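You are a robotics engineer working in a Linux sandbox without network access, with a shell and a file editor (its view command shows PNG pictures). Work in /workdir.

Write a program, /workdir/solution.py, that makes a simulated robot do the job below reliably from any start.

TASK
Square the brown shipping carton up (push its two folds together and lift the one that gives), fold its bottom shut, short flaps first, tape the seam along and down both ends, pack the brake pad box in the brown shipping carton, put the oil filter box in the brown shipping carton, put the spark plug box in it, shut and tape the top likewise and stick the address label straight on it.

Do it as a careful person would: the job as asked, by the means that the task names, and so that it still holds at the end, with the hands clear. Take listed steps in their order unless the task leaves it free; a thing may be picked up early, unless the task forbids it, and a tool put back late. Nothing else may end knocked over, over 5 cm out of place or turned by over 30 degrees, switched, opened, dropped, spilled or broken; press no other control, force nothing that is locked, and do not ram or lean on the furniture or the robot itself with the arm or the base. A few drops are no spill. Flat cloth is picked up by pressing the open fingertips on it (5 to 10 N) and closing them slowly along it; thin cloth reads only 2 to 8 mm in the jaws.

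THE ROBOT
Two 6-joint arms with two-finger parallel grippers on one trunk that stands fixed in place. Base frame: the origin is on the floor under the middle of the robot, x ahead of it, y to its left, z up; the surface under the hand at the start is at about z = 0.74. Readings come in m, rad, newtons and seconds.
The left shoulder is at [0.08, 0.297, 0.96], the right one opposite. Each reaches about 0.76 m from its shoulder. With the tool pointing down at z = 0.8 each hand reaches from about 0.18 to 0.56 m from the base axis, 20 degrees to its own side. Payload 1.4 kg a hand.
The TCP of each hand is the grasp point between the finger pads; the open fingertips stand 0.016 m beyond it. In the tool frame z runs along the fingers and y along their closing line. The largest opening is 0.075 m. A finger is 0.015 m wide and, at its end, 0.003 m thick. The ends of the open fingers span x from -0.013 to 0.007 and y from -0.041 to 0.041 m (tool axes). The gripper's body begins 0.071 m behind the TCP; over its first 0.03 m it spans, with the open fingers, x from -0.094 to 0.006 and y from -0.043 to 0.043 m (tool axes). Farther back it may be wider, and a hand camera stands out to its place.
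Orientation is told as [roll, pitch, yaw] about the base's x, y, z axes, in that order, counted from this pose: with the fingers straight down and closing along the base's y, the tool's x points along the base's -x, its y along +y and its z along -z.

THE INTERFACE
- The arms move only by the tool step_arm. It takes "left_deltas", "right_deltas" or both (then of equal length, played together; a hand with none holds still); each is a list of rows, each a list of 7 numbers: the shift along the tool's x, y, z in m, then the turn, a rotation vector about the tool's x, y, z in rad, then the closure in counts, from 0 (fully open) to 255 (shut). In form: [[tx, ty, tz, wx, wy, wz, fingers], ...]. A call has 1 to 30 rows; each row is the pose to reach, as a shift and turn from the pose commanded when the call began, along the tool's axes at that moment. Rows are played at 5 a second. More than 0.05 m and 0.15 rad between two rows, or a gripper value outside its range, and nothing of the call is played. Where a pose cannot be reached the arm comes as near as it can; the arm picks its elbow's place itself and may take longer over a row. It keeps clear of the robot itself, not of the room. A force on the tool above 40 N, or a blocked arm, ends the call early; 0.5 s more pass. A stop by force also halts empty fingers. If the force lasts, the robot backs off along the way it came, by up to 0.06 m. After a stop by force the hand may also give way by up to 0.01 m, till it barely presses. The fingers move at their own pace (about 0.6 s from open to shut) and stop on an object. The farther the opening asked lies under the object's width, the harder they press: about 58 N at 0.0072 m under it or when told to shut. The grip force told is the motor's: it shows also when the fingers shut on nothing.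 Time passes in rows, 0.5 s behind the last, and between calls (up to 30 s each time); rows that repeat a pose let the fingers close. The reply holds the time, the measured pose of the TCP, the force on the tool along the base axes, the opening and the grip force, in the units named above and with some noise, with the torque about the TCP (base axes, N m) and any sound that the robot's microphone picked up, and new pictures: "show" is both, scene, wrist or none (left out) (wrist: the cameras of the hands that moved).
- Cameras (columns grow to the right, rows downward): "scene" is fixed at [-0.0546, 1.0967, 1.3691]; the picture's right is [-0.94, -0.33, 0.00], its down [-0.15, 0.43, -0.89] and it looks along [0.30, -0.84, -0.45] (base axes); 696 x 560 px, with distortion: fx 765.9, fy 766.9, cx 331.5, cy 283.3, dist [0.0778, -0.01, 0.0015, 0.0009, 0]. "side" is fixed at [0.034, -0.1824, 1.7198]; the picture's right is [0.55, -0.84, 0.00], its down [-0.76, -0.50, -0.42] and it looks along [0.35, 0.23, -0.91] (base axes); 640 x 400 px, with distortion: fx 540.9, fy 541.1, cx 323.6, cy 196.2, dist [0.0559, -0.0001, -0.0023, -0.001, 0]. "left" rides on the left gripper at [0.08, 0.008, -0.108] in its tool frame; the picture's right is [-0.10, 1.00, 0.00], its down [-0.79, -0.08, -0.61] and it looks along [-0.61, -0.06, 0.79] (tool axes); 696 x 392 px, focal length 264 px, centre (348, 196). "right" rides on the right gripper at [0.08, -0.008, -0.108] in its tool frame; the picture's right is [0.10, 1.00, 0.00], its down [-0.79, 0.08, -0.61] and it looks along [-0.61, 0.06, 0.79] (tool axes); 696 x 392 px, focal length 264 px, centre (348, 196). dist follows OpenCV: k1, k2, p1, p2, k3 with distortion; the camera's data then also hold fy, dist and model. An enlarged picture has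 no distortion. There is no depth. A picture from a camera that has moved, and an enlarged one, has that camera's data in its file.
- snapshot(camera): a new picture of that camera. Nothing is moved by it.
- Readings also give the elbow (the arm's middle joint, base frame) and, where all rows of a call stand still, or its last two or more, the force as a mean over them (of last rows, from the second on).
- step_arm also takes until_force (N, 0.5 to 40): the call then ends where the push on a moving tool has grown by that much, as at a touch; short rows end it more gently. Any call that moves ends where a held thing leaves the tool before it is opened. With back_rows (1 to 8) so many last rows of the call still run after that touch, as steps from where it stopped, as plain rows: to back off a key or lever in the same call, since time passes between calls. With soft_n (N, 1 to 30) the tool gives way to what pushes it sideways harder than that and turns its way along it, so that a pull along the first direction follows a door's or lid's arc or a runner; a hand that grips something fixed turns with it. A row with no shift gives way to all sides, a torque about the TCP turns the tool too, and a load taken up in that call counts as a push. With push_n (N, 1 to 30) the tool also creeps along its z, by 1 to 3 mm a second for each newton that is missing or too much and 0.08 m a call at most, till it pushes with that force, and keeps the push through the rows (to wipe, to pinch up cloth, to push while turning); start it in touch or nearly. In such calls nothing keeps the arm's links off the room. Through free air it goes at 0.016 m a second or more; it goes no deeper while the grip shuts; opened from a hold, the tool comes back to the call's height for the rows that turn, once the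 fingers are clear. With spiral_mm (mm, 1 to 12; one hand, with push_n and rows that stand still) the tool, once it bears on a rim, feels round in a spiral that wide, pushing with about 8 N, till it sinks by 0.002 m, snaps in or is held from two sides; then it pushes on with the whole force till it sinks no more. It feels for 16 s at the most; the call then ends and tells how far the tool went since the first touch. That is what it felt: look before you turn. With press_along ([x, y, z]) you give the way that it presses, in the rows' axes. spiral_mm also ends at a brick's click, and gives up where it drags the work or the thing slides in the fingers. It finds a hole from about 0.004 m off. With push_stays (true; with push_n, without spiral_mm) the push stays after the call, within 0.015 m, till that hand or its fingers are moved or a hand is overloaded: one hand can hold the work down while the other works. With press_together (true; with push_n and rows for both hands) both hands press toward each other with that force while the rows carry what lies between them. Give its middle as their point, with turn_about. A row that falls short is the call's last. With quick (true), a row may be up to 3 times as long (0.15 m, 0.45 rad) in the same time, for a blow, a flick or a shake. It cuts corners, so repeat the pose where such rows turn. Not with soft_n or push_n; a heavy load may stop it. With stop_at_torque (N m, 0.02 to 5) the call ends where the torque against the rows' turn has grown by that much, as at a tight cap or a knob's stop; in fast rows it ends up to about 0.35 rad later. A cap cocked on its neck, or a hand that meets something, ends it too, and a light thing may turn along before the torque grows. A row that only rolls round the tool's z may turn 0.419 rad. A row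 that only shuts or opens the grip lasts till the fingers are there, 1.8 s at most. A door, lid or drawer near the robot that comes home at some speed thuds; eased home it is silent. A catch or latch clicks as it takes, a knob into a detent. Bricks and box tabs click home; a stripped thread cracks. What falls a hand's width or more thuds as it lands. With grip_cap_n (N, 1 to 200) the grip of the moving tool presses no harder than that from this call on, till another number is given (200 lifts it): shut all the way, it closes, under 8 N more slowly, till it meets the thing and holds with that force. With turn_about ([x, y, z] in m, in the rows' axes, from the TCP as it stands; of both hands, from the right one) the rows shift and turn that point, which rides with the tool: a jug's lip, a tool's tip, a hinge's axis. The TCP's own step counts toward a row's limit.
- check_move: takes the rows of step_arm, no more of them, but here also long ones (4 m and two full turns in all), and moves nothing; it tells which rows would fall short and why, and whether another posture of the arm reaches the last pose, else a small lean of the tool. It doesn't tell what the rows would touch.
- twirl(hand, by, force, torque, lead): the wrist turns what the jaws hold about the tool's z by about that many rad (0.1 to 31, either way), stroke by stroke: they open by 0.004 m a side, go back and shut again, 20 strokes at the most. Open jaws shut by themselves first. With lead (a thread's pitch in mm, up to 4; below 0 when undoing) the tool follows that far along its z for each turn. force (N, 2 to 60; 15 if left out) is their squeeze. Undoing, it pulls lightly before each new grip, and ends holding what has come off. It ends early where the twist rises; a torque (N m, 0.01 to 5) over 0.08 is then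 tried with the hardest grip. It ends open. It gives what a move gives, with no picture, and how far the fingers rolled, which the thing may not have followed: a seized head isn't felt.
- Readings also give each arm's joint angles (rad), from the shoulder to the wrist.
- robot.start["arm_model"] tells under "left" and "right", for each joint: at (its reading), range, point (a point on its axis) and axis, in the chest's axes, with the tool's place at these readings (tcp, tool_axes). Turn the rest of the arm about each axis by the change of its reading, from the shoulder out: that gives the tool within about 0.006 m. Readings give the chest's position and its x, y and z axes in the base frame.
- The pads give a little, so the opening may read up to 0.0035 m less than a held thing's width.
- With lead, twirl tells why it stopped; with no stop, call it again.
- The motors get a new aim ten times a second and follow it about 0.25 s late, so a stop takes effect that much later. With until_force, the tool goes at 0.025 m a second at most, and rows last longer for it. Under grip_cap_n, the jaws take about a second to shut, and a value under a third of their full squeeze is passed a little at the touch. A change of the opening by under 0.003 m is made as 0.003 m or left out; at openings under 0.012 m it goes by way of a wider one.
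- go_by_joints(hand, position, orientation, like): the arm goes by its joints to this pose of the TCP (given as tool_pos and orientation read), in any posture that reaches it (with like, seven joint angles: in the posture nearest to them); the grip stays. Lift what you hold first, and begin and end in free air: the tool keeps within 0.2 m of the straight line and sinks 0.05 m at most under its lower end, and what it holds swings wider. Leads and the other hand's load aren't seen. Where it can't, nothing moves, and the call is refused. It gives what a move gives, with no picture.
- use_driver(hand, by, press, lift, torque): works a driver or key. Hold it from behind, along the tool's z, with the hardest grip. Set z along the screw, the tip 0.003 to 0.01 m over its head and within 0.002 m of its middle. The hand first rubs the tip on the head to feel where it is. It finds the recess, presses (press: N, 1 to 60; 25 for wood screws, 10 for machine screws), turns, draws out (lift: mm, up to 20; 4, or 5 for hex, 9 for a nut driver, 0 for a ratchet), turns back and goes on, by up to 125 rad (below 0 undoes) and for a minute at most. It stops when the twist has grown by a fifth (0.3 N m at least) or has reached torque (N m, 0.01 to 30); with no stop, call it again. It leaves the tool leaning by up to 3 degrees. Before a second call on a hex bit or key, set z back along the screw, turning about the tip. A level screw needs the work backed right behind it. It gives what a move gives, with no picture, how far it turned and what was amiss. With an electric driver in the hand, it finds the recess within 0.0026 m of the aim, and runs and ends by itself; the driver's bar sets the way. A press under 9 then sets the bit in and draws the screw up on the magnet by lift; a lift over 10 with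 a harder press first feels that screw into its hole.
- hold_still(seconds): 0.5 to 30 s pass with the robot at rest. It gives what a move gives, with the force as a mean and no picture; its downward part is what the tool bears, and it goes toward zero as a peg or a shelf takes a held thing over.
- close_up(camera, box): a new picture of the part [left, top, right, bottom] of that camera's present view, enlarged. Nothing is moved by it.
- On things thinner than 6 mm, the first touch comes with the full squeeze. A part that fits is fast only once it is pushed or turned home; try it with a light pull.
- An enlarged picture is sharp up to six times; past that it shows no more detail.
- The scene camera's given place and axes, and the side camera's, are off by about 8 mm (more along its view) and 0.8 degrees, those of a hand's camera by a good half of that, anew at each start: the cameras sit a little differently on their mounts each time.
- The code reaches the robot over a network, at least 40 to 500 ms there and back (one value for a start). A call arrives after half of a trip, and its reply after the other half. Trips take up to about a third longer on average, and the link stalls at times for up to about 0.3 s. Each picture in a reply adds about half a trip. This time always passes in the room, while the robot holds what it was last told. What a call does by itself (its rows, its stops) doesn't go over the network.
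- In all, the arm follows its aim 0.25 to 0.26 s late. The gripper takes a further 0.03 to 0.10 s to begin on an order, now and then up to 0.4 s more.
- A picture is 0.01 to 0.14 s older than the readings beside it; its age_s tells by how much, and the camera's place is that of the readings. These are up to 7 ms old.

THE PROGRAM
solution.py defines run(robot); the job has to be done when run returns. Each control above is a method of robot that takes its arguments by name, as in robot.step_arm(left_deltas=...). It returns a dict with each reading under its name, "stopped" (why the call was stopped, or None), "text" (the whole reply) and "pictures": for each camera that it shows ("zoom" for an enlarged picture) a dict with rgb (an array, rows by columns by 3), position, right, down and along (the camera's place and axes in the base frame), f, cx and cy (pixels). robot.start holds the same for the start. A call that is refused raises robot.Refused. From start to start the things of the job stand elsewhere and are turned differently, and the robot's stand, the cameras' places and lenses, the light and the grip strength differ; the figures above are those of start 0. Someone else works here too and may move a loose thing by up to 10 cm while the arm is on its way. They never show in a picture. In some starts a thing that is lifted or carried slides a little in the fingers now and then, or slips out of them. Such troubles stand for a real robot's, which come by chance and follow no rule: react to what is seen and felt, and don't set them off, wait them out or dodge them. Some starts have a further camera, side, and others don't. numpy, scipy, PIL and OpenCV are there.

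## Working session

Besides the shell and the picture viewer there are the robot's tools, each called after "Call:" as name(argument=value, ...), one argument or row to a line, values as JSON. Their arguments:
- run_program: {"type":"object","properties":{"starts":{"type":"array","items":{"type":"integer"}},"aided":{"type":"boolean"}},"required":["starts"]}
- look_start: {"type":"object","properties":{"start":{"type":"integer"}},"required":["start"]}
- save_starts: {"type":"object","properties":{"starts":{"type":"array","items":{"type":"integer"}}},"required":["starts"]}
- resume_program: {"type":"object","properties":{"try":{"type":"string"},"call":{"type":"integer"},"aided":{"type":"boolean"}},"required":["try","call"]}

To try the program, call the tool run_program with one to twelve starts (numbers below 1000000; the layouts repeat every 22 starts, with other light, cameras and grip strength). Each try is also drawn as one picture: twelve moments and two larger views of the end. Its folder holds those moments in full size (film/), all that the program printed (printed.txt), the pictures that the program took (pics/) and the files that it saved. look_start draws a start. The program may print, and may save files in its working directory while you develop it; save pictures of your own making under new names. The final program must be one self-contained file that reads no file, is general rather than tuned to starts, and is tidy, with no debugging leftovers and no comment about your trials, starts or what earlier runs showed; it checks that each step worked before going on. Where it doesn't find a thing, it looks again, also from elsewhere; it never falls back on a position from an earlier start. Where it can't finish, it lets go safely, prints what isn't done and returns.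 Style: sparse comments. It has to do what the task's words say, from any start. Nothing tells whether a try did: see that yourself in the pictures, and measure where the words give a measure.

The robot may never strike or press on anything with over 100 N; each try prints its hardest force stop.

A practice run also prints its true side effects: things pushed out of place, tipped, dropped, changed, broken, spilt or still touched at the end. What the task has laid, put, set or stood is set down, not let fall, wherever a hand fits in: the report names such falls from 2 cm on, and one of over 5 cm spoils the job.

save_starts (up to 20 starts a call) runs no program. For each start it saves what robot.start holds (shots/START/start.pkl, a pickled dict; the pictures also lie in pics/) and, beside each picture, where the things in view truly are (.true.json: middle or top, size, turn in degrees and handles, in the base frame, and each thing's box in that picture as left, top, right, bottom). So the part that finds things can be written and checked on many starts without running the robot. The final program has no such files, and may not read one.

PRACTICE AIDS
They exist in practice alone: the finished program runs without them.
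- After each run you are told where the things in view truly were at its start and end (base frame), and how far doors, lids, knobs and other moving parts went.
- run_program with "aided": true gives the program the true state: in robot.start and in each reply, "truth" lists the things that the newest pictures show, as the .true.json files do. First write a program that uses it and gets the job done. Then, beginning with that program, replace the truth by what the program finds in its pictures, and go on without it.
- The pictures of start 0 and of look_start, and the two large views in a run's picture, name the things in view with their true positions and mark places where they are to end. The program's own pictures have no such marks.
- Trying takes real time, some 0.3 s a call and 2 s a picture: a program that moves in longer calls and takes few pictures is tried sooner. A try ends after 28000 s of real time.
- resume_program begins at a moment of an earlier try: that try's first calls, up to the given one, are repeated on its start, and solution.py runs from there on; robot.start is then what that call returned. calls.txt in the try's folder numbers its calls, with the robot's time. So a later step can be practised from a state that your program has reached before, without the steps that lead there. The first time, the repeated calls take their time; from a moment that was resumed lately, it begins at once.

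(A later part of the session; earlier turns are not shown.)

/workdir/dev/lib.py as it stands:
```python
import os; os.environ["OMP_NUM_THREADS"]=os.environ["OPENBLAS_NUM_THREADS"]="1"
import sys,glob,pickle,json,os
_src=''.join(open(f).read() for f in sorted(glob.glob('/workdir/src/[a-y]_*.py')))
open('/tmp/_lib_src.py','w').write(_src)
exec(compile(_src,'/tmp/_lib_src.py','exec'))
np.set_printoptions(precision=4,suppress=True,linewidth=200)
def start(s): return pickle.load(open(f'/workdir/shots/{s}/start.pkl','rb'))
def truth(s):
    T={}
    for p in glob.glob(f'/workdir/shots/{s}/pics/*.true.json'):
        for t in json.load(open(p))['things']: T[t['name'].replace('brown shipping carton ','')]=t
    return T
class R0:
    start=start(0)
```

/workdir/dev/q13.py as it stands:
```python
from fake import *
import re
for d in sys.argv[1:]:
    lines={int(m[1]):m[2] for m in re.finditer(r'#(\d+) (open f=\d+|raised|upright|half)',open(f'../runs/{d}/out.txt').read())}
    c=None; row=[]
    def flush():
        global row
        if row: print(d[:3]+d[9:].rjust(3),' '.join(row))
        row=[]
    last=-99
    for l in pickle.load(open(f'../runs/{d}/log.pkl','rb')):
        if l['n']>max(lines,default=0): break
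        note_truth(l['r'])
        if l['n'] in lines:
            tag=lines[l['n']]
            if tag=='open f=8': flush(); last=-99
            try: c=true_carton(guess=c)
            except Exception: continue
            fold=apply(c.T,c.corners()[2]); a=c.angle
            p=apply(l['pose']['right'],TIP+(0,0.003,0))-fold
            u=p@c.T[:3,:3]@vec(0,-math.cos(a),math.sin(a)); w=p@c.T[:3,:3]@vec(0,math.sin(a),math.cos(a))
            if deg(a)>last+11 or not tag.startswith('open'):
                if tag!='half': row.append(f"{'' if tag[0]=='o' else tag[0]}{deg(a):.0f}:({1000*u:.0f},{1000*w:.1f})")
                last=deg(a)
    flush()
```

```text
truly, at the start (base frame, m): brown shipping carton middle [0.522, -0.08, 0.742], turned -90.0 degrees; brake pad box middle [0.494, 0.118, 0.754], turned -90.0 degrees; brown shipping carton inside top [0.478, -0.08, 0.818], turned -90.0 degrees; oil filter box middle [0.705, 0.173, 0.761], turned -176.0 degrees; spark plug box middle [0.573, 0.159, 0.752], turned -102.0 degrees; address label middle [0.638, -0.426, 0.815], turned -94.0 degrees; brown shipping carton front bottom flap middle [0.434, -0.08, 0.742], turned to 0.0 degrees (shut 90.0, open 0.0); brown shipping carton back bottom flap middle [0.432, -0.23, 0.751], turned to 0.0 degrees (shut 90.0, open 0.0); brown shipping carton left bottom flap middle [0.438, -0.05, 0.748], turned to 0.0 degrees (shut 90.0, open 0.0); brown shipping carton right bottom flap middle [0.436, -0.26, 0.744], turned to -0.0 degrees (shut 90.0, open 0.0); brown shipping carton left wall middle [0.523, -0.05, 0.748], turned to 2.0 degrees (shut 90.0, open 0.0); brown shipping carton back wall middle [0.521, -0.23, 0.751], turned to 178.0 degrees (shut 90.0, open 0.0);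 brown shipping carton right wall middle [0.521, -0.261, 0.744], turned to 2.0 degrees (shut 90.0, open 0.0); brown shipping carton left top flap middle [0.608, -0.051, 0.748], turned to 0.0 degrees (shut 90.0, open 0.0); brown shipping carton front top flap middle [0.611, -0.081, 0.742], turned to 0.0 degrees (shut 90.0, open 0.0); brown shipping carton back top flap middle [0.61, -0.231, 0.751], turned to 0.0 degrees (shut 90.0, open 0.0)
truly, at the end (base frame, m): brown shipping carton middle [0.487, 0.01, 0.742], turned -89.0 degrees; brake pad box middle [0.376, 0.37, 0.754], turned -91.0 degrees; oil filter box middle [0.505, 0.372, 0.761], turned 132.0 degrees; spark plug box middle [0.561, 0.272, 0.752], turned -90.0 degrees; address label middle [0.638, -0.426, 0.815], turned -94.0 degrees; brown shipping carton right wall middle [0.489, -0.102, 0.818], turned to 85.7 degrees (shut 90.0, open 0.0); brown shipping carton back wall middle [0.487, -0.001, 0.895], turned to 94.3 degrees (shut 90.0, open 0.0); brown shipping carton right bottom flap middle [0.405, -0.104, 0.818], turned to 0.0 degrees (shut 90.0, open 0.0); brown shipping carton right top flap middle [0.574, -0.1, 0.818], turned to 0.0 degrees (shut 90.0, open 0.0); brown shipping carton back bottom flap middle [0.398, -0.003, 0.895], turned to 0.0 degrees (shut 90.0, open 0.0); brown shipping carton back top flap middle [0.576, 0.001, 0.895], turned to 0.0 degrees (shut 90.0, open 0.0); brown shipping carton left wall middle [0.484, 0.112, 0.819], turned to 85.7 degrees (shut 90.0, open 0.0); brown shipping carton left bottom flap middle [0.399, 0.11, 0.819], turned to 0.0 degrees (shut 90.0, open 0.0); brown shipping carton left top flap middle [0.569, 0.114, 0.819], turned to 0.0 degrees (shut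 90.0, open 0.0); brown shipping carton front bottom flap middle [0.398, 0.008, 0.742], turned to 0.0 degrees (shut 90.0, open 0.0); brown shipping carton front top flap middle [0.576, 0.012, 0.742], turned to 0.0 degrees (shut 90.0, open 0.0)
truly, parts that move: brown shipping carton front bottom flap turns from 90 (shut) to 0 (open) degrees: 0 at the start, 0 to 0 on the way, 0 at the end; brown shipping carton back bottom flap turns from 90 (shut) to 0 (open) degrees: 0 at the start, 0 to 0 on the way, 0 at the end; brown shipping carton left bottom flap turns from 90 (shut) to 0 (open) degrees: 0 at the start, 0 to 0 on the way, 0 at the end; brown shipping carton right bottom flap turns from 90 (shut) to 0 (open) degrees: -0 at the start, -0 to -0 on the way, 0 at the end; brown shipping carton left wall turns from 90 (shut) to 0 (open) degrees: 2 at the start, 2 to 135 on the way, 85.7 at the end; brown shipping carton back wall turns from 90 (shut) to 0 (open) degrees: 178 at the start, 45 to 178 on the way, 94.3 at the end; brown shipping carton right wall turns from 90 (shut) to 0 (open) degrees: 2 at the start, 2 to 135 on the way, 85.7 at the end; brown shipping carton left top flap turns from 90 (shut) to 0 (open) degrees: 0 at the start, 0 to 0 on the way, 0 at the end
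[('02_square', 212)] MARK 02_square 212 t 282.8

start 66: the program ran to its end; ended at 228 s after 183 calls; force stops 0; side effects: none; picture: runs/066_start66/film.png
truly, at the start (base frame, m): brown shipping carton middle [0.347, 0.117, 0.742], turned -102.0 degrees; brake pad box middle [0.38, 0.291, 0.754], turned 161.0 degrees; brown shipping carton inside top [0.303, 0.127, 0.818], turned -102.0 degrees; oil filter box middle [0.512, 0.064, 0.761], turned 162.0 degrees; spark plug box middle [0.313, 0.41, 0.752], turned -6.0 degrees; address label middle [0.369, -0.284, 0.815], turned -101.0 degrees; brown shipping carton back bottom flap middle [0.228, -0.01, 0.751], turned to 0.0 degrees (shut 90.0, open 0.0); brown shipping carton back wall middle [0.315, -0.029, 0.751], turned to 178.0 degrees (shut 90.0, open 0.0); brown shipping carton back top flap middle [0.402, -0.048, 0.751], turned to 0.0 degrees (shut 90.0, open 0.0); brown shipping carton front bottom flap middle [0.26, 0.136, 0.742], turned to 0.0 degrees (shut 90.0, open 0.0); brown shipping carton left bottom flap middle [0.27, 0.165, 0.748], turned to 0.0 degrees (shut 90.0, open 0.0); brown shipping carton left wall middle [0.353, 0.147, 0.748], turned to 2.0 degrees (shut 90.0, open 0.0); brown shipping carton front top flap middle [0.434, 0.098, 0.742], turned to 0.0 degrees (shut 90.0, open 0.0); brown shipping carton left top flap middle [0.436, 0.129, 0.748], turned to 0.0 degrees (shut 90.0, open 0.0); label feeder middle [0.395, -0.289, 0.777], turned -101.0 degrees; leaflet middle [0.686, -0.041, 0.873], turned -89.0 degrees
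truly, at the end (base frame, m): brown shipping carton middle [0.359, 0.21, 0.742], turned -88.0 degrees; brake pad box middle [0.444, 0.448, 0.754], turned 90.0 degrees; oil filter box middle [0.319, 0.501, 0.761], turned -90.0 degrees; spark plug box middle [0.527, 0.373, 0.752], turned -89.0 degrees; address label middle [0.369, -0.284, 0.815], turned -101.0 degrees; brown shipping carton right wall middle [0.362, 0.096, 0.818], turned to 84.3 degrees (shut 90.0, open 0.0); brown shipping carton back wall middle [0.359, 0.195, 0.895], turned to 95.7 degrees (shut 90.0, open 0.0); brown shipping carton right bottom flap middle [0.277, 0.093, 0.818], turned to 0.0 degrees (shut 90.0, open 0.0); brown shipping carton right top flap middle [0.447, 0.098, 0.818], turned to 0.0 degrees (shut 90.0, open 0.0); brown shipping carton back bottom flap middle [0.27, 0.193, 0.895], turned to -0.0 degrees (shut 90.0, open 0.0); brown shipping carton back top flap middle [0.448, 0.198, 0.895], turned to -0.0 degrees (shut 90.0, open 0.0); brown shipping carton left wall middle [0.356, 0.309, 0.819], turned to 84.3 degrees (shut 90.0, open 0.0); brown shipping carton left bottom flap middle [0.271, 0.307, 0.819], turned to 0.0 degrees (shut 90.0, open 0.0); brown shipping carton left top flap middle [0.441, 0.312, 0.819], turned to 0.0 degrees (shut 90.0, open 0.0); brown shipping carton front bottom flap middle [0.27, 0.207, 0.742], turned to 0.0 degrees (shut 90.0, open 0.0); brown shipping carton front top flap middle [0.448, 0.212, 0.742], turned to 0.0 degrees (shut 90.0, open 0.0)
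truly, parts that move: brown shipping carton back bottom flap turns from 90 (shut) to 0 (open) degrees: 0 at the start, 0 to 0 on the way, -0 at the end; brown shipping carton back wall turns from 90 (shut) to 0 (open) degrees: 178 at the start, 45 to 178 on the way, 95.7 at the end; brown shipping carton back top flap turns from 90 (shut) to 0 (open) degrees: 0 at the start, 0 to 0 on the way, -0 at the end; brown shipping carton front bottom flap turns from 90 (shut) to 0 (open) degrees: 0 at the start, 0 to 0 on the way, 0 at the end; brown shipping carton left bottom flap turns from 90 (shut) to 0 (open) degrees: 0 at the start, 0 to 0 on the way, 0 at the end; brown shipping carton left wall turns from 90 (shut) to 0 (open) degrees: 2 at the start, 2 to 135 on the way, 84.3 at the end; brown shipping carton front top flap turns from 90 (shut) to 0 (open) degrees: 0 at the start, 0 to 0 on the way, 0 at the end; brown shipping carton left top flap turns from 90 (shut) to 0 (open) degrees: 0 at the start, 0 to 0 on the way, 0 at the end
[('04_square', 183)] MARK 04_square 183 t 227.8

start 76: the program ran to its end; ended at 233 s after 162 calls; force stops 0; side effects: none; picture: runs/066_start76/film.png
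truly, at the start (base frame, m): brown shipping carton middle [0.477, -0.066, 0.742], turned -106.0 degrees; brake pad box middle [0.477, 0.188, 0.754], turned 87.0 degrees; brown shipping carton inside top [0.434, -0.054, 0.818], turned -106.0 degrees; oil filter box middle [0.3, 0.135, 0.761], turned 54.0 degrees; spark plug box middle [0.392, 0.135, 0.752], turned 65.0 degrees; address label middle [0.47, -0.42, 0.815], turned -108.0 degrees; brown shipping carton back bottom flap middle [0.351, -0.186, 0.751], turned to 0.0 degrees (shut 90.0, open 0.0); brown shipping carton back wall middle [0.436, -0.21, 0.751], turned to 178.0 degrees (shut 90.0, open 0.0); brown shipping carton front bottom flap middle [0.392, -0.042, 0.742], turned to 0.0 degrees (shut 90.0, open 0.0); brown shipping carton back top flap middle [0.522, -0.235, 0.751], turned to 0.0 degrees (shut 90.0, open 0.0); brown shipping carton left bottom flap middle [0.404, -0.014, 0.748], turned to 0.0 degrees (shut 90.0, open 0.0); brown shipping carton left wall middle [0.485, -0.037, 0.748], turned to 2.0 degrees (shut 90.0, open 0.0); brown shipping carton front top flap middle [0.563, -0.09, 0.742], turned to 0.0 degrees (shut 90.0, open 0.0); brown shipping carton left top flap middle [0.567, -0.06, 0.748], turned to 0.0 degrees (shut 90.0, open 0.0); label feeder middle [0.494, -0.428, 0.777], turned -108.0 degrees; leaflet middle [0.727, -0.299, 0.873], turned -92.0 degrees
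truly, at the end (base frame, m): brown shipping carton middle [0.479, 0.066, 0.742], turned -94.0 degrees; brake pad box middle [0.342, 0.368, 0.754], turned 90.0 degrees; oil filter box middle [0.466, 0.372, 0.761], turned -90.0 degrees; spark plug box middle [0.559, 0.328, 0.752], turned -90.0 degrees; address label middle [0.47, -0.42, 0.815], turned -108.0 degrees; brown shipping carton right wall middle [0.471, -0.047, 0.818], turned to 84.7 degrees (shut 90.0, open 0.0); brown shipping carton back wall middle [0.478, 0.052, 0.895], turned to 95.3 degrees (shut 90.0, open 0.0); brown shipping carton right bottom flap middle [0.386, -0.041, 0.818], turned to 0.0 degrees (shut 90.0, open 0.0); brown shipping carton right top flap middle [0.556, -0.053, 0.818], turned to 0.0 degrees (shut 90.0, open 0.0); brown shipping carton back bottom flap middle [0.39, 0.059, 0.895], turned to -0.0 degrees (shut 90.0, open 0.0); brown shipping carton back top flap middle [0.567, 0.046, 0.895], turned to -0.0 degrees (shut 90.0, open 0.0); brown shipping carton left wall middle [0.486, 0.166, 0.819], turned to 84.7 degrees (shut 90.0, open 0.0); brown shipping carton left bottom flap middle [0.402, 0.172, 0.819], turned to 0.0 degrees (shut 90.0, open 0.0); brown shipping carton left top flap middle [0.571, 0.16, 0.819], turned to 0.0 degrees (shut 90.0, open 0.0); brown shipping carton front bottom flap middle [0.391, 0.072, 0.742], turned to 0.2 degrees (shut 90.0, open 0.0); brown shipping carton front top flap middle [0.568, 0.06, 0.742], turned to 0.1 degrees (shut 90.0, open 0.0)
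truly, parts that move: brown shipping carton back bottom flap turns from 90 (shut) to 0 (open) degrees: 0 at the start, 0 to 0 on the way, -0 at the end; brown shipping carton back wall turns from 90 (shut) to 0 (open) degrees: 178 at the start, 45 to 178 on the way, 95.3 at the end; brown shipping carton front bottom flap turns from 90 (shut) to 0 (open) degrees: 0 at the start, 0 to 0.2 on the way, 0.2 at the end; brown shipping carton back top flap turns from 90 (shut) to 0 (open) degrees: 0 at the start, 0 to 0 on the way, -0 at the end; brown shipping carton left bottom flap turns from 90 (shut) to 0 (open) degrees: 0 at the start, 0 to 0 on the way, 0 at the end; brown shipping carton left wall turns from 90 (shut) to 0 (open) degrees: 2 at the start, 2 to 135 on the way, 84.7 at the end; brown shipping carton front top flap turns from 90 (shut) to 0 (open) degrees: 0 at the start, 0 to 0.1 on the way, 0.1 at the end; brown shipping carton left top flap turns from 90 (shut) to 0 (open) degrees: 0 at the start, 0 to 0 on the way, 0 at the end
[('02_square', 162)] MARK 02_square 162 t 232.0

start 12: the program ran to its end; ended at 191 s after 133 calls; force stops 0; side effects: none; picture: runs/066_start12/film.png
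truly, at the start (base frame, m): brown shipping carton middle [0.43, 0.042, 0.742], turned -68.0 degrees; brake pad box middle [0.472, 0.236, 0.754], turned 151.0 degrees; brown shipping carton inside top [0.389, 0.025, 0.818], turned -68.0 degrees; oil filter box middle [0.657, 0.139, 0.761], turned 173.0 degrees; spark plug box middle [0.465, 0.368, 0.752], turned 124.0 degrees; address label middle [0.567, -0.323, 0.815], turned -106.0 degrees; brown shipping carton left wall middle [0.419, 0.07, 0.748], turned to 2.0 degrees (shut 90.0, open 0.0); brown shipping carton left bottom flap middle [0.34, 0.038, 0.748], turned to 0.0 degrees (shut 90.0, open 0.0); brown shipping carton left top flap middle [0.497, 0.102, 0.748], turned to 0.0 degrees (shut 90.0, open 0.0); brown shipping carton front bottom flap middle [0.348, 0.008, 0.742], turned to 0.0 degrees (shut 90.0, open 0.0); brown shipping carton front top flap middle [0.512, 0.076, 0.742], turned to 0.0 degrees (shut 90.0, open 0.0); brown shipping carton back bottom flap middle [0.405, -0.13, 0.751], turned to 0.0 degrees (shut 90.0, open 0.0); brown shipping carton right bottom flap middle [0.42, -0.157, 0.744], turned to -0.0 degrees (shut 90.0, open 0.0); brown shipping carton back wall middle [0.487, -0.097, 0.751], turned to 178.0 degrees (shut 90.0, open 0.0); brown shipping carton right wall middle [0.498, -0.125, 0.744], turned to 2.0 degrees (shut 90.0, open 0.0); brown shipping carton back top flap middle [0.569, -0.063, 0.751], turned to 0.0 degrees (shut 90.0, open 0.0)
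truly, at the end (base frame, m): brown shipping carton middle [0.42, 0.03, 0.742], turned -95.0 degrees; brake pad box middle [0.381, 0.496, 0.754], turned 120.0 degrees; oil filter box middle [0.385, 0.315, 0.761], turned 120.0 degrees; spark plug box middle [0.465, 0.368, 0.752], turned 124.0 degrees; address label middle [0.567, -0.323, 0.815], turned -106.0 degrees; brown shipping carton back wall middle [0.419, 0.022, 0.895], turned to 93.3 degrees (shut 90.0, open 0.0); brown shipping carton right wall middle [0.41, -0.08, 0.818], turned to 86.7 degrees (shut 90.0, open 0.0); brown shipping carton back top flap middle [0.507, 0.014, 0.895], turned to 0.0 degrees (shut 90.0, open 0.0); brown shipping carton back bottom flap middle [0.33, 0.03, 0.895], turned to 0.0 degrees (shut 90.0, open 0.0); brown shipping carton right top flap middle [0.495, -0.088, 0.818], turned to 0.0 degrees (shut 90.0, open 0.0); brown shipping carton right bottom flap middle [0.325, -0.073, 0.818], turned to 0.0 degrees (shut 90.0, open 0.0); brown shipping carton left wall middle [0.429, 0.132, 0.819], turned to 86.7 degrees (shut 90.0, open 0.0); brown shipping carton left bottom flap middle [0.344, 0.14, 0.819], turned to 0.0 degrees (shut 90.0, open 0.0); brown shipping carton left top flap middle [0.513, 0.125, 0.819], turned to 0.0 degrees (shut 90.0, open 0.0); brown shipping carton front top flap middle [0.508, 0.023, 0.742], turned to 0.0 degrees (shut 90.0, open 0.0); brown shipping carton front bottom flap middle [0.331, 0.038, 0.742], turned to 0.0 degrees (shut 90.0, open 0.0)
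truly, parts that move: brown shipping carton left wall turns from 90 (shut) to 0 (open) degrees: 2 at the start, 2 to 135 on the way, 86.7 at the end; brown shipping carton left bottom flap turns from 90 (shut) to 0 (open) degrees: 0 at the start, 0 to 0 on the way, 0 at the end; brown shipping carton left top flap turns from 90 (shut) to 0 (open) degrees: 0 at the start, 0 to 0 on the way, 0 at the end; brown shipping carton front bottom flap turns from 90 (shut) to 0 (open) degrees: 0 at the start, 0 to 0 on the way, 0 at the end; brown shipping carton front top flap turns from 90 (shut) to 0 (open) degrees: 0 at the start, 0 to 0 on the way, 0 at the end; brown shipping carton back bottom flap turns from 90 (shut) to 0 (open) degrees: 0 at the start, 0 to 0 on the way, 0 at the end; brown shipping carton right bottom flap turns from 90 (shut) to 0 (open) degrees: -0 at the start, -0 to -0 on the way, 0 at the end; brown shipping carton back wall turns from 90 (shut) to 0 (open) degrees: 178 at the start, 45 to 178 on the way, 93.3 at the end
[('02_square', 133)] MARK 02_square 133 t 189.8

start 4: the program ran to its end; ended at 543 s after 431 calls; force stops 0; side effects: none; picture: runs/066_start4/film.png
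truly, at the start (base frame, m): brown shipping carton middle [0.481, 0.116, 0.742], turned -101.0 degrees; brake pad box middle [0.375, 0.45, 0.754], turned 37.0 degrees; brown shipping carton inside top [0.437, 0.125, 0.818], turned -101.0 degrees; oil filter box middle [0.456, 0.333, 0.761], turned -177.0 degrees; spark plug box middle [0.308, 0.228, 0.752], turned -133.0 degrees; address label middle [0.419, -0.251, 0.815], turned -82.0 degrees; brown shipping carton back bottom flap middle [0.365, -0.014, 0.751], turned to 0.0 degrees (shut 90.0, open 0.0); brown shipping carton right bottom flap middle [0.363, -0.045, 0.744], turned to -0.0 degrees (shut 90.0, open 0.0); brown shipping carton back wall middle [0.453, -0.031, 0.751], turned to 178.0 degrees (shut 90.0, open 0.0); brown shipping carton front bottom flap middle [0.393, 0.133, 0.742], turned to 0.0 degrees (shut 90.0, open 0.0); brown shipping carton left bottom flap middle [0.403, 0.162, 0.748], turned to 0.0 degrees (shut 90.0, open 0.0); brown shipping carton left wall middle [0.486, 0.146, 0.748], turned to 2.0 degrees (shut 90.0, open 0.0); brown shipping carton back top flap middle [0.54, -0.048, 0.751], turned to 0.0 degrees (shut 90.0, open 0.0); label feeder middle [0.445, -0.248, 0.777], turned -82.0 degrees; brown shipping carton front top flap middle [0.568, 0.1, 0.742], turned to 0.0 degrees (shut 90.0, open 0.0); brown shipping carton left top flap middle [0.57, 0.13, 0.748], turned to 0.0 degrees (shut 90.0, open 0.0)
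truly, at the end (base frame, m): brown shipping carton middle [0.357, 0.207, 0.742], turned -90.0 degrees; brake pad box middle [0.375, 0.45, 0.754], turned 37.0 degrees; brown shipping carton inside top [0.313, 0.207, 0.819], turned -90.0 degrees; oil filter box middle [0.5, 0.393, 0.761], turned 120.0 degrees; spark plug box middle [0.257, 0.471, 0.752], turned -90.0 degrees; address label middle [0.419, -0.251, 0.815], turned -82.0 degrees; brown shipping carton left wall middle [0.358, 0.237, 0.748], turned to 2.0 degrees (shut 90.0, open 0.0); brown shipping carton left bottom flap middle [0.273, 0.237, 0.748], turned to 0.4 degrees (shut 90.0, open 0.0); brown shipping carton left top flap middle [0.443, 0.236, 0.748], turned to 0.3 degrees (shut 90.0, open 0.0); brown shipping carton front bottom flap middle [0.269, 0.207, 0.742], turned to -0.0 degrees (shut 90.0, open 0.0); brown shipping carton right top flap middle [0.441, 0.026, 0.744], turned to 0.1 degrees (shut 90.0, open 0.0); brown shipping carton right wall middle [0.356, 0.026, 0.744], turned to 2.0 degrees (shut 90.0, open 0.0); brown shipping carton front top flap middle [0.446, 0.206, 0.742], turned to 0.1 degrees (shut 90.0, open 0.0); brown shipping carton back top flap middle [0.445, 0.056, 0.751], turned to 0.3 degrees (shut 90.0, open 0.0); label feeder middle [0.445, -0.248, 0.777], turned -82.0 degrees; brown shipping carton back wall middle [0.356, 0.057, 0.751], turned to 178.0 degrees (shut 90.0, open 0.0)
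truly, parts that move: brown shipping carton back bottom flap turns from 90 (shut) to 0 (open) degrees: 0 at the start, 0 to 0.4 on the way, 0.3 at the end; brown shipping carton right bottom flap turns from 90 (shut) to 0 (open) degrees: -0 at the start, -0 to 0.4 on the way, -0 at the end; brown shipping carton back wall turns from 90 (shut) to 0 (open) degrees: 178 at the start, 167.7 to 178 on the way, 178 at the end; brown shipping carton front bottom flap turns from 90 (shut) to 0 (open) degrees: 0 at the start, -0.1 to 0.2 on the way, -0 at the end; brown shipping carton left bottom flap turns from 90 (shut) to 0 (open) degrees: 0 at the start, 0 to 0.4 on the way, 0.4 at the end; brown shipping carton left wall turns from 90 (shut) to 0 (open) degrees: 2 at the start, 2 to 12.3 on the way, 2 at the end; brown shipping carton back top flap turns from 90 (shut) to 0 (open) degrees: 0 at the start, 0 to 0.3 on the way, 0.3 at the end; brown shipping carton front top flap turns from 90 (shut) to 0 (open) degrees: 0 at the start, -0.1 to 0.6 on the way, 0.1 at the end
[('13_slide', 390)] ~~~~^^^^^^^^^^^^^^^^^^^^^^^^^^^^^^^^^^^^^^^^^^^^^^^^^^^^^^^^^^^^^^^^^^
  File "solution.py", line 2287, in achieve
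    raise Failed(f"could not {what}")
<run_path>.Failed: could not square the carton
```

```bash
cd /workdir/dev && python3 q13.py $(cd ../runs; ls -d 066_start*) 2>&1 | cut -c1-150; grep hooked ../runs/066*/out.txt | cut -c12-110; sed -n '/hooked/,$p' ../runs/066_start4/out.txt | grep -v "^see\|MARK" | cut -c1-165 | head -50
```

```text
066  1 2:(-3,1.8) 16:(-3,3.1) 34:(-2,4.1) 57:(1,4.6) r100:(4,1.1) u99:(4,0.9)
066 12 2:(-4,4.4) 13:(-4,5.5) 29:(-2,6.5) 40:(-1,5.8) 53:(-0,5.2) 66:(2,4.7) r101:(5,1.9) u100:(5,1.5)
066 17 2:(-4,3.8) 16:(-4,5.1) 35:(-3,4.2) 46:(-1,4.2) 59:(-0,5.0) r99:(4,1.3) u98:(3,1.8)
066  4 2:(-3,2.6)
066  4 2:(-3,3.0)
066  4 2:(-44,18.1)
066  4 2:(-4,2.2)
066  4 2:(-3,3.6)
066  4 2:(-3,4.8)
066  4 2:(-3,3.9)
066 55 2:(-3,3.7) 17:(-3,5.9) 34:(-1,6.5) 45:(-1,5.7) 58:(1,5.0) r103:(5,0.3) u102:(5,0.8)
066 64 2:(-3,1.8) 16:(-5,2.9) 32:(-3,4.9) 54:(-1,5.5) r100:(4,2.6) u99:(4,2.3)
066 66 2:(-36,19.1)
066 66 2:(-4,1.8) 14:(-4,3.5) 30:(-2,5.0) 43:(-1,4.1) 59:(-0,3.3) r102:(4,1.0) u101:(3,1.3)
066 67 2:(-2,4.1) 15:(-2,4.4) 34:(-1,3.4) 46:(-0,4.2) 60:(1,3.1) r101:(4,0.9) u100:(3,0.4)
066 69 2:(-4,-0.0) 18:(-8,2.2) 32:(-5,5.4) 53:(-2,5.1) r100:(4,2.8) u99:(4,1.9)
066 76 2:(-4,2.8) 16:(-6,5.9) 28:(-4,7.1) 48:(-2,5.3) 60:(-1,5.5) r101:(3,3.0) u100:(3,2.5)
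_start1/out.txt:#135 hooked start=2.0 bite=0.0012 lift=[-0.      0.      0.0006] miss=-0.0004 le=[1
_start12/out.txt:#112 hooked start=2.0 bite=0.0012 lift=[0.     0.     0.0009] miss=0.0001 le=[0 1 
_start17/out.txt:#133 hooked start=2.0 bite=0.0032 lift=[-0.      0.0001  0.0016] miss=0.0003 le=[0
_start4/out.txt:#110 hooked start=2.0 bite=0.0012 lift=[-0.      0.      0.0005] miss=0.0006 le=[0 
_start4/out.txt:#165 hooked start=2.0 bite=0.0022 lift=[-0.      0.0001  0.0009] miss=0.0000 le=[0 
_start4/out.txt:#224 hooked start=2.0 bite=0.0032 lift=[-0.      0.0001  0.0021] miss=0.0010 le=[0 
_start4/out.txt:#254 hooked start=2.0 bite=0.0017 lift=[-0.      0.0001  0.0003] miss=0.0004 le=[0 
_start4/out.txt:#308 hooked start=2.0 bite=0.0027 lift=[-0.      0.0001  0.0015] miss=-0.0003 le=[0
_start4/out.txt:#363 hooked start=2.0 bite=0.0037 lift=[-0.      0.0001  0.0028] miss=-0.0006 le=[0
_start4/out.txt:#408 hooked start=2.0 bite=0.0022 lift=[-0.      0.0001  0.001 ] miss=-0.0009 le=[0
_start55/out.txt:#190 hooked start=2.0 bite=0.0012 lift=[-0.      0.      0.0005] miss=-0.0004 le=[
_start64/out.txt:#140 hooked start=2.0 bite=0.0012 lift=[-0.      0.     -0.0001] miss=-0.0004 le=[
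_start66/out.txt:#137 hooked start=2.0 bite=0.0032 lift=[-0.      0.0001  0.0009] miss=-0.0009 le=[
_start66/out.txt:#162 hooked start=2.0 bite=0.0017 lift=[-0.      0.0001 -0.0004] miss=-0.0001 le=[
_start67/out.txt:#134 hooked start=2.0 bite=0.0032 lift=[-0.      0.0001  0.0027] miss=0.0006 le=[0
_start69/out.txt:#128 hooked start=2.0 bite=0.0012 lift=[-0.      0.     -0.0007] miss=0.0003 le=[1
_start76/out.txt:#137 hooked start=2.0 bite=0.0012 lift=[0.     0.     0.0002] miss=0.0002 le=[1 0 
#110 hooked start=2.0 bite=0.0012 lift=[-0.      0.      0.0005] miss=0.0006 le=[0 0 0] re=[2 0 1]: th=2  c=[388 112 746] yaw=11 turn=-0 tilt=0 FL=[0 2 3] FR=[ 1  1 
#111 open f=8 aim=2 angle=2.9 reach=-0.004 left=0.000 le=[0 0 0] re=[-1  4  2]: th=2  c=[387 119 746] yaw=10 turn=0 tilt=-0 FL=[-1  6  3] FR=[-1 -9  0]
#112 open f=12 aim=5 angle=4.9 reach=-0.005 left=-0.000 le=[0 0 0] re=[-1  4  0]: th=2  c=[386 119 748] yaw=10 turn=0 tilt=-1 FL=[-3  8  2] FR=[  4 -10  -4]
#113 open f=15 aim=8 angle=6.7 reach=-0.005 left=0.000 le=[0 0 0] re=[-4  3 -4]: th=5  c=[385 119 751] yaw=10 turn=-0 tilt=0 FL=[-4 12  4] FR=[  4 -12  -3]
#114 open f=18 aim=11 angle=8.3 reach=-0.005 left=-0.000 le=[0 0 0] re=[-6  3 -7]: th=7  c=[383 119 753] yaw=9 turn=0 tilt=0 FL=[-1 15  3] FR=[  3 -15  -3]
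#115 open f=22 aim=13 angle=10.7 reach=-0.005 left=0.000 le=[0 0 0] re=[-6  3 -7]: th=9  c=[383 119 755] yaw=9 turn=-0 tilt=0 FL=[-2 16  2] FR=[  5 -18  -2]
#116 open f=26 aim=17 angle=13.0 reach=-0.005 left=0.000 le=[-1  0  0] re=[ -9   1 -10]: th=11  c=[381 119 758] yaw=9 turn=0 tilt=0 FL=[-3 18  4] FR=[  5 -21  -2]
#117 open f=29 aim=20 angle=13.8 reach=-0.007 left=-0.000 le=[-1  0  0] re=[-17  -1 -17]: th=12  c=[376 119 759] yaw=7 turn=-0 tilt=0 FL=[-3 21  4] FR=[  6 -25   1]
#118 open f=29 aim=22 angle=13.7 reach=-0.007 left=-0.000 le=[-1  0  0] re=[-23  -3 -21]: th=12  c=[373 118 759] yaw=6 turn=-0 tilt=-0 FL=[-4 21  4] FR=[  4 -25   0]
#119 open f=29 aim=23 angle=13.9 reach=-0.007 left=-0.000 le=[-1  0  0] re=[-29  -6 -24]: th=12  c=[370 118 760] yaw=5 turn=-0 tilt=0 FL=[-4 22  3] FR=[  6 -24   0]
#120 open f=29 aim=25 angle=13.6 reach=-0.009 left=0.001 le=[1 1 0] re=[-36  -7 -28]: th=12  c=[368 118 759] yaw=3 turn=-0 tilt=0 FL=[-4 21  3] FR=[  3 -24   0]
#121 open f=29 aim=25 angle=11.4 reach=-0.014 left=0.003 le=[15  5  2] re=[-53  -7 -35]: th=10  c=[365 121 757] yaw=-2 turn=-0 tilt=1 FL=[-2 19  1] FR=[  1 -21   0]
#122 open f=29 aim=23 angle=9.0 reach=-0.019 left=0.004 le=[21  8  3] re=[-71  -4 -36]: th=8  c=[359 122 754] yaw=-6 turn=-0 tilt=1 FL=[ 0 19 -1] FR=[  0 -20   0]
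#123 open f=29 aim=20 angle=9.5 reach=-0.026 left=0.007 le=[28 12  3] re=[-81   3 -31]: th=7  c=[357 127 754] yaw=-10 turn=-0 tilt=1 FL=[ 1 18 -2] FR=[ -2 -20   0]
trying to square the carton: the fingers have slipped off the fold
#165 hooked start=2.0 bite=0.0022 lift=[-0.      0.0001  0.0009] miss=0.0000 le=[0 1 0] re=[ 2 -1  0]: th=2  c=[399 111 746] yaw=10 turn=0 tilt=-0 FL=[1 0 2] FR=[0 0
#166 open f=8 aim=2 angle=2.9 reach=-0.005 left=-0.000 le=[1 0 0] re=[-2  4  2]: th=2  c=[397 117 746] yaw=10 turn=0 tilt=-0 FL=[-1  5  3] FR=[-3 -8  2]
#167 open f=12 aim=5 angle=3.8 reach=-0.005 left=-0.000 le=[1 0 0] re=[-2  4 -3]: th=2  c=[397 117 746] yaw=10 turn=0 tilt=-0 FL=[-1  7  3] FR=[ 1 -9 -3]
#168 open f=15 aim=6 angle=3.9 reach=-0.005 left=-0.001 le=[ 0 -1  0] re=[-4  4 -7]: th=2  c=[396 117 746] yaw=10 turn=0 tilt=-0 FL=[-3 11  2] FR=[  3 -13  -4]
#169 open f=18 aim=8 angle=5.1 reach=-0.006 left=-0.001 le=[ 0 -1  0] re=[-5  4 -8]: th=4  c=[395 117 748] yaw=9 turn=-0 tilt=0 FL=[-3 13  4] FR=[  2 -15  -3]
#170 open f=22 aim=9 angle=5.6 reach=-0.006 left=-0.001 le=[-1 -1  0] re=[ -6   3 -10]: th=4  c=[394 117 749] yaw=9 turn=-0 tilt=0 FL=[-5 15  3] FR=[  4 -18  -1]
#171 open f=26 aim=11 angle=6.9 reach=-0.006 left=-0.000 le=[-1  0  0] re=[ -9   3 -11]: th=5  c=[393 116 750] yaw=9 turn=0 tilt=-0 FL=[-5 18  3] FR=[  4 -20  -3]
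#172 open f=29 aim=12 angle=7.2 reach=-0.007 left=-0.001 le=[ 0 -1  0] re=[-14   2 -14]: th=5  c=[390 116 750] yaw=8 turn=0 tilt=-0 FL=[-4 23  4] FR=[  3 -25  -2]
#173 open f=29 aim=14 angle=7.0 reach=-0.007 left=-0.001 le=[ 0 -1  0] re=[-17   1 -18]: th=5  c=[388 116 750] yaw=7 turn=0 tilt=-0 FL=[-4 23  3] FR=[  5 -23  -3]
#174 open f=29 aim=15 angle=7.6 reach=-0.008 left=-0.001 le=[ 0 -1  0] re=[-21   0 -20]: th=6  c=[386 116 751] yaw=6 turn=-0 tilt=-0 FL=[-4 22  2] FR=[  6 -24  -3]
#175 open f=29 aim=17 angle=8.4 reach=-0.008 left=-0.001 le=[0 0 0] re=[-25  -2 -22]: th=6  c=[384 115 752] yaw=5 turn=-0 tilt=-0 FL=[-4 22  3] FR=[  6 -24  -3]
#176 open f=29 aim=18 angle=8.0 reach=-0.009 left=0.000 le=[5 1 0] re=[-32  -3 -27]: th=6  c=[383 116 752] yaw=3 turn=0 tilt=0 FL=[-3 21  0] FR=[  2 -24  -1]
#177 open f=29 aim=19 angle=7.5 reach=-0.011 left=0.001 le=[9 2 0] re=[-42  -4 -31]: th=6  c=[380 117 752] yaw=1 turn=0 tilt=0 FL=[-3 21 -1] FR=[  2 -23  -3]
#178 open f=29 aim=19 angle=5.5 reach=-0.015 left=0.002 le=[17  5  2] re=[-57  -3 -34]: th=4  c=[375 118 750] yaw=-3 turn=-0 tilt=0 FL=[-2 19  0] FR=[  1 -21  -4]
#179 open f=29 aim=17 angle=3.2 reach=-0.018 left=0.002 le=[21  6  2] re=[-67   0 -35]: th=2  c=[373 119 748] yaw=-5 turn=-0 tilt=1 FL=[-1 18  0] FR=[ -2 -22  -3]
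#180 open f=29 aim=15 angle=2.4 reach=-0.021 left=0.003 le=[25  8  3] re=[-71   3 -31]: th=2  c=[373 121 747] yaw=-7 turn=-0 tilt=1 FL=[ 0 20  0] FR=[ -3 -21  -2]
#181 open f=29 aim=14 angle=2.6 reach=-0.022 left=0.003 le=[27  8  4] re=[-72   4 -29]: th=2  c=[374 122 747] yaw=-7 turn=-0 tilt=1 FL=[ 1 20  0] FR=[ -2 -20  -5]
trying to square the carton: the fingers have slipped off the fold
  msg 187 heard: thud
#224 hooked start=2.0 bite=0.0032 lift=[-0.      0.0001  0.0021] miss=0.0010 le=[0 0 0] re=[0 0 1]: th=2  c=[396 108 746] yaw=10 turn=-0 tilt=0 FL=[0 0 1] FR=[-5 -1 
#225 open f=8 aim=2 angle=9.1 reach=-0.032 left=-0.013 le=[ -2 -13   4] re=[-11  31  12]: th=2  c=[397 103 747] yaw=12 turn=0 tilt=1 FL=[-1  0  2] FR=[-4 -1  3]
trying to square the carton: the fingers have slipped off the fold
#254 hooked start=2.0 bite=0.0017 lift=[-0.      0.0001  0.0003] miss=0.0004 le=[0 0 0] re=[0 1 0]: th=2  c=[395 110 746] yaw=12 turn=-0 tilt=0 FL=[-2  0  5] FR=[-4 
#255 open f=8 aim=2 angle=2.8 reach=-0.005 left=-0.001 le=[ 0 -1  0] re=[-3  4  2]: th=2  c=[394 115 746] yaw=11 turn=0 tilt=-0 FL=[-2  7  4] FR=[-2 -9  2]
#256 open f=12 aim=5 angle=4.1 reach=-0.005 left=-0.001 le=[ 0 -1  0] re=[-3  4 -2]: th=2  c=[394 115 747] yaw=11 turn=0 tilt=-0 FL=[-3  9  3] FR=[  3 -10  -3]
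#257 open f=15 aim=7 angle=4.8 reach=-0.005 left=-0.000 le=[0 0 0] re=[-4  4 -5]: th=3  c=[392 115 748] yaw=11 turn=0 tilt=0 FL=[-3 10  2] FR=[  2 -12  -3]
#258 open f=18 aim=8 angle=5.3 reach=-0.005 left=-0.000 le=[0 0 0] re=[-6  3 -8]: th=4  c=[391 114 748] yaw=10 turn=0 tilt=-0 FL=[-3 14  2] FR=[  5 -16  -3]
#259 open f=22 aim=10 angle=6.3 reach=-0.005 left=-0.000 le=[0 0 0] re=[-7  3 -9]: th=5  c=[391 115 750] yaw=10 turn=0 tilt=0 FL=[-2 17  2] FR=[  7 -18   0]
#260 open f=26 aim=11 angle=7.1 reach=-0.006 left=-0.000 le=[0 0 0] re=[ -8   3 -11]: th=5  c=[390 114 751] yaw=10 turn=-0 tilt=0 FL=[-3 20  2] FR=[  7 -22  -2]
#261 open f=29 aim=13 angle=7.1 reach=-0.008 left=-0.000 le=[0 0 0] re=[-15   2 -15]: th=5  c=[386 114 751] yaw=9 turn=0 tilt=0 FL=[-3 22  3] FR=[  8 -24  -2]
#262 open f=29 aim=14 angle=7.1 reach=-0.008 left=-0.000 le=[0 0 0] re=[-20   0 -19]: th=5  c=[383 113 751] yaw=8 turn=0 tilt=0 FL=[-3 23  4] FR=[  8 -26  -2]
#263 open f=29 aim=16 angle=6.9 reach=-0.008 left=-0.000 le=[0 0 0] re=[-27  -2 -23]: th=5  c=[379 113 750] yaw=6 turn=0 tilt=0 FL=[-5 22  2] FR=[  7 -24  -2]
#264 open f=29 aim=17 angle=6.9 reach=-0.009 left=-0.000 le=[0 0 0] re=[-34  -4 -26]: th=6  c=[376 112 751] yaw=5 turn=-0 tilt=0 FL=[-5 22  4] FR=[  4 -24   0]
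#265 open f=29 aim=18 angle=6.3 reach=-0.013 left=0.001 le=[15  4  1] re=[-49  -4 -31]: th=5  c=[376 115 751] yaw=-0 turn=-0 tilt=1 FL=[-2 20  0] FR=[  2 -24   1]
#266 open f=29 aim=18 angle=4.7 reach=-0.023 left=0.002 le=[30  9  5] re=[-77   0 -34]: th=4  c=[369 119 750] yaw=-8 turn=-0 tilt=2 FL=[ 1 19 -2] FR=[  1 -20   0]
```

```bash
cd /workdir/dev && cat q2.py; python3 q2.py 066_start4 110 121 right 2>&1 | cut -c1-200;  python3 q2.py 066_start1 136 146 right 2>&1 | cut -c1-200; grep -n "LOW\|HIGH" ../src/b_arm.py | head -4; grep spot ../runs/066_start4/out.txt
```

```text
import sys
from lib import *
L=pickle.load(open(sys.argv[1]+'/log.pkl','rb')); a,b=int(sys.argv[2]),int(sys.argv[3]); s=sys.argv[4]
cmd=None
for l in L:
    r=l['r']
    if s+'_tool_pos' not in r: continue
    told=pose(r[s+'_tool_pos'],Rotation.from_euler("xyz", r[s+"_orientation"]).as_matrix()@DOWN_POSE)
    if l['name']=='go_by_joints' and l['kw']['hand']==s: cmd=pose(l['kw']['position'],Rotation.from_euler("xyz", l['kw']["orientation"]).as_matrix()@DOWN_POSE)
    elif s+'_deltas' in l['kw'] and cmd is not None:
        d=l['kw'][s+'_deltas'][-1]; cmd=told if r['stopped'] else cmd@pose(d[:3],rot(d[3:6]))
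    if r.get('stopped'): cmd=told
    if a<=l['n']<=b:
        q=np.delete(r[s+'_joint angles'],2)
        print(l['n'],'cmd-q',np.degrees(solve(s,cmd)[0]-solve(s,told)[0]).round(2),'aim-q',np.degrees(solve(s,l['aim'][s])[0]-solve(s,l['pose'][s])[0]).round(2),'q',np.degrees(q).round(1), np.round(1000*(apply(l['pose'][s],TIP)-apply(l['aim'][s],TIP)),1))
Traceback (most recent call last):
  File "/workdir/dev/q2.py", line 3, in <module>
    L=pickle.load(open(sys.argv[1]+'/log.pkl','rb')); a,b=int(sys.argv[2]),int(sys.argv[3]); s=sys.argv[4]
                  ~~~~^^^^^^^^^^^^^^^^^^^^^^^^^^^^^
FileNotFoundError: [Errno 2] No such file or directory: '066_start4/log.pkl'
Traceback (most recent call last):
  File "/workdir/dev/q2.py", line 3, in <module>
    L=pickle.load(open(sys.argv[1]+'/log.pkl','rb')); a,b=int(sys.argv[2]),int(sys.argv[3]); s=sys.argv[4]
                  ~~~~^^^^^^^^^^^^^^^^^^^^^^^^^^^^^
FileNotFoundError: [Errno 2] No such file or directory: '066_start1/log.pkl'
10:LOW = vec(-2.583, -1.536, 0.035, -1.536, 0.035, -2.059)
11:HIGH = vec(3.019, 2.059, 3.054, 1.536, 3.107, 2.059)
12:SLOWNESS = vec(2.0, 1.8, 1.8, 1.4, 1.4, 1.3)
61:    return q, min((q - LOW).min(), (HIGH - q).min(), (UPPER + FORE - d) * 12)
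spot turn [0.39 0.02] 0 [1.  1.  1.  0.7 0.8]
spot squa [0.38 0.18] 10 [1.  1.  0.4 1.  0.4 1. ]
spot tapi [ 0.42 -0.04] 45 [1.  0.4 1.  0.4 1.  1.  1.  0.6 0.8 1.  0.5 0.7]
spot stat [ 0.5  -0.55] 45 [1.  1.  0.8]
```

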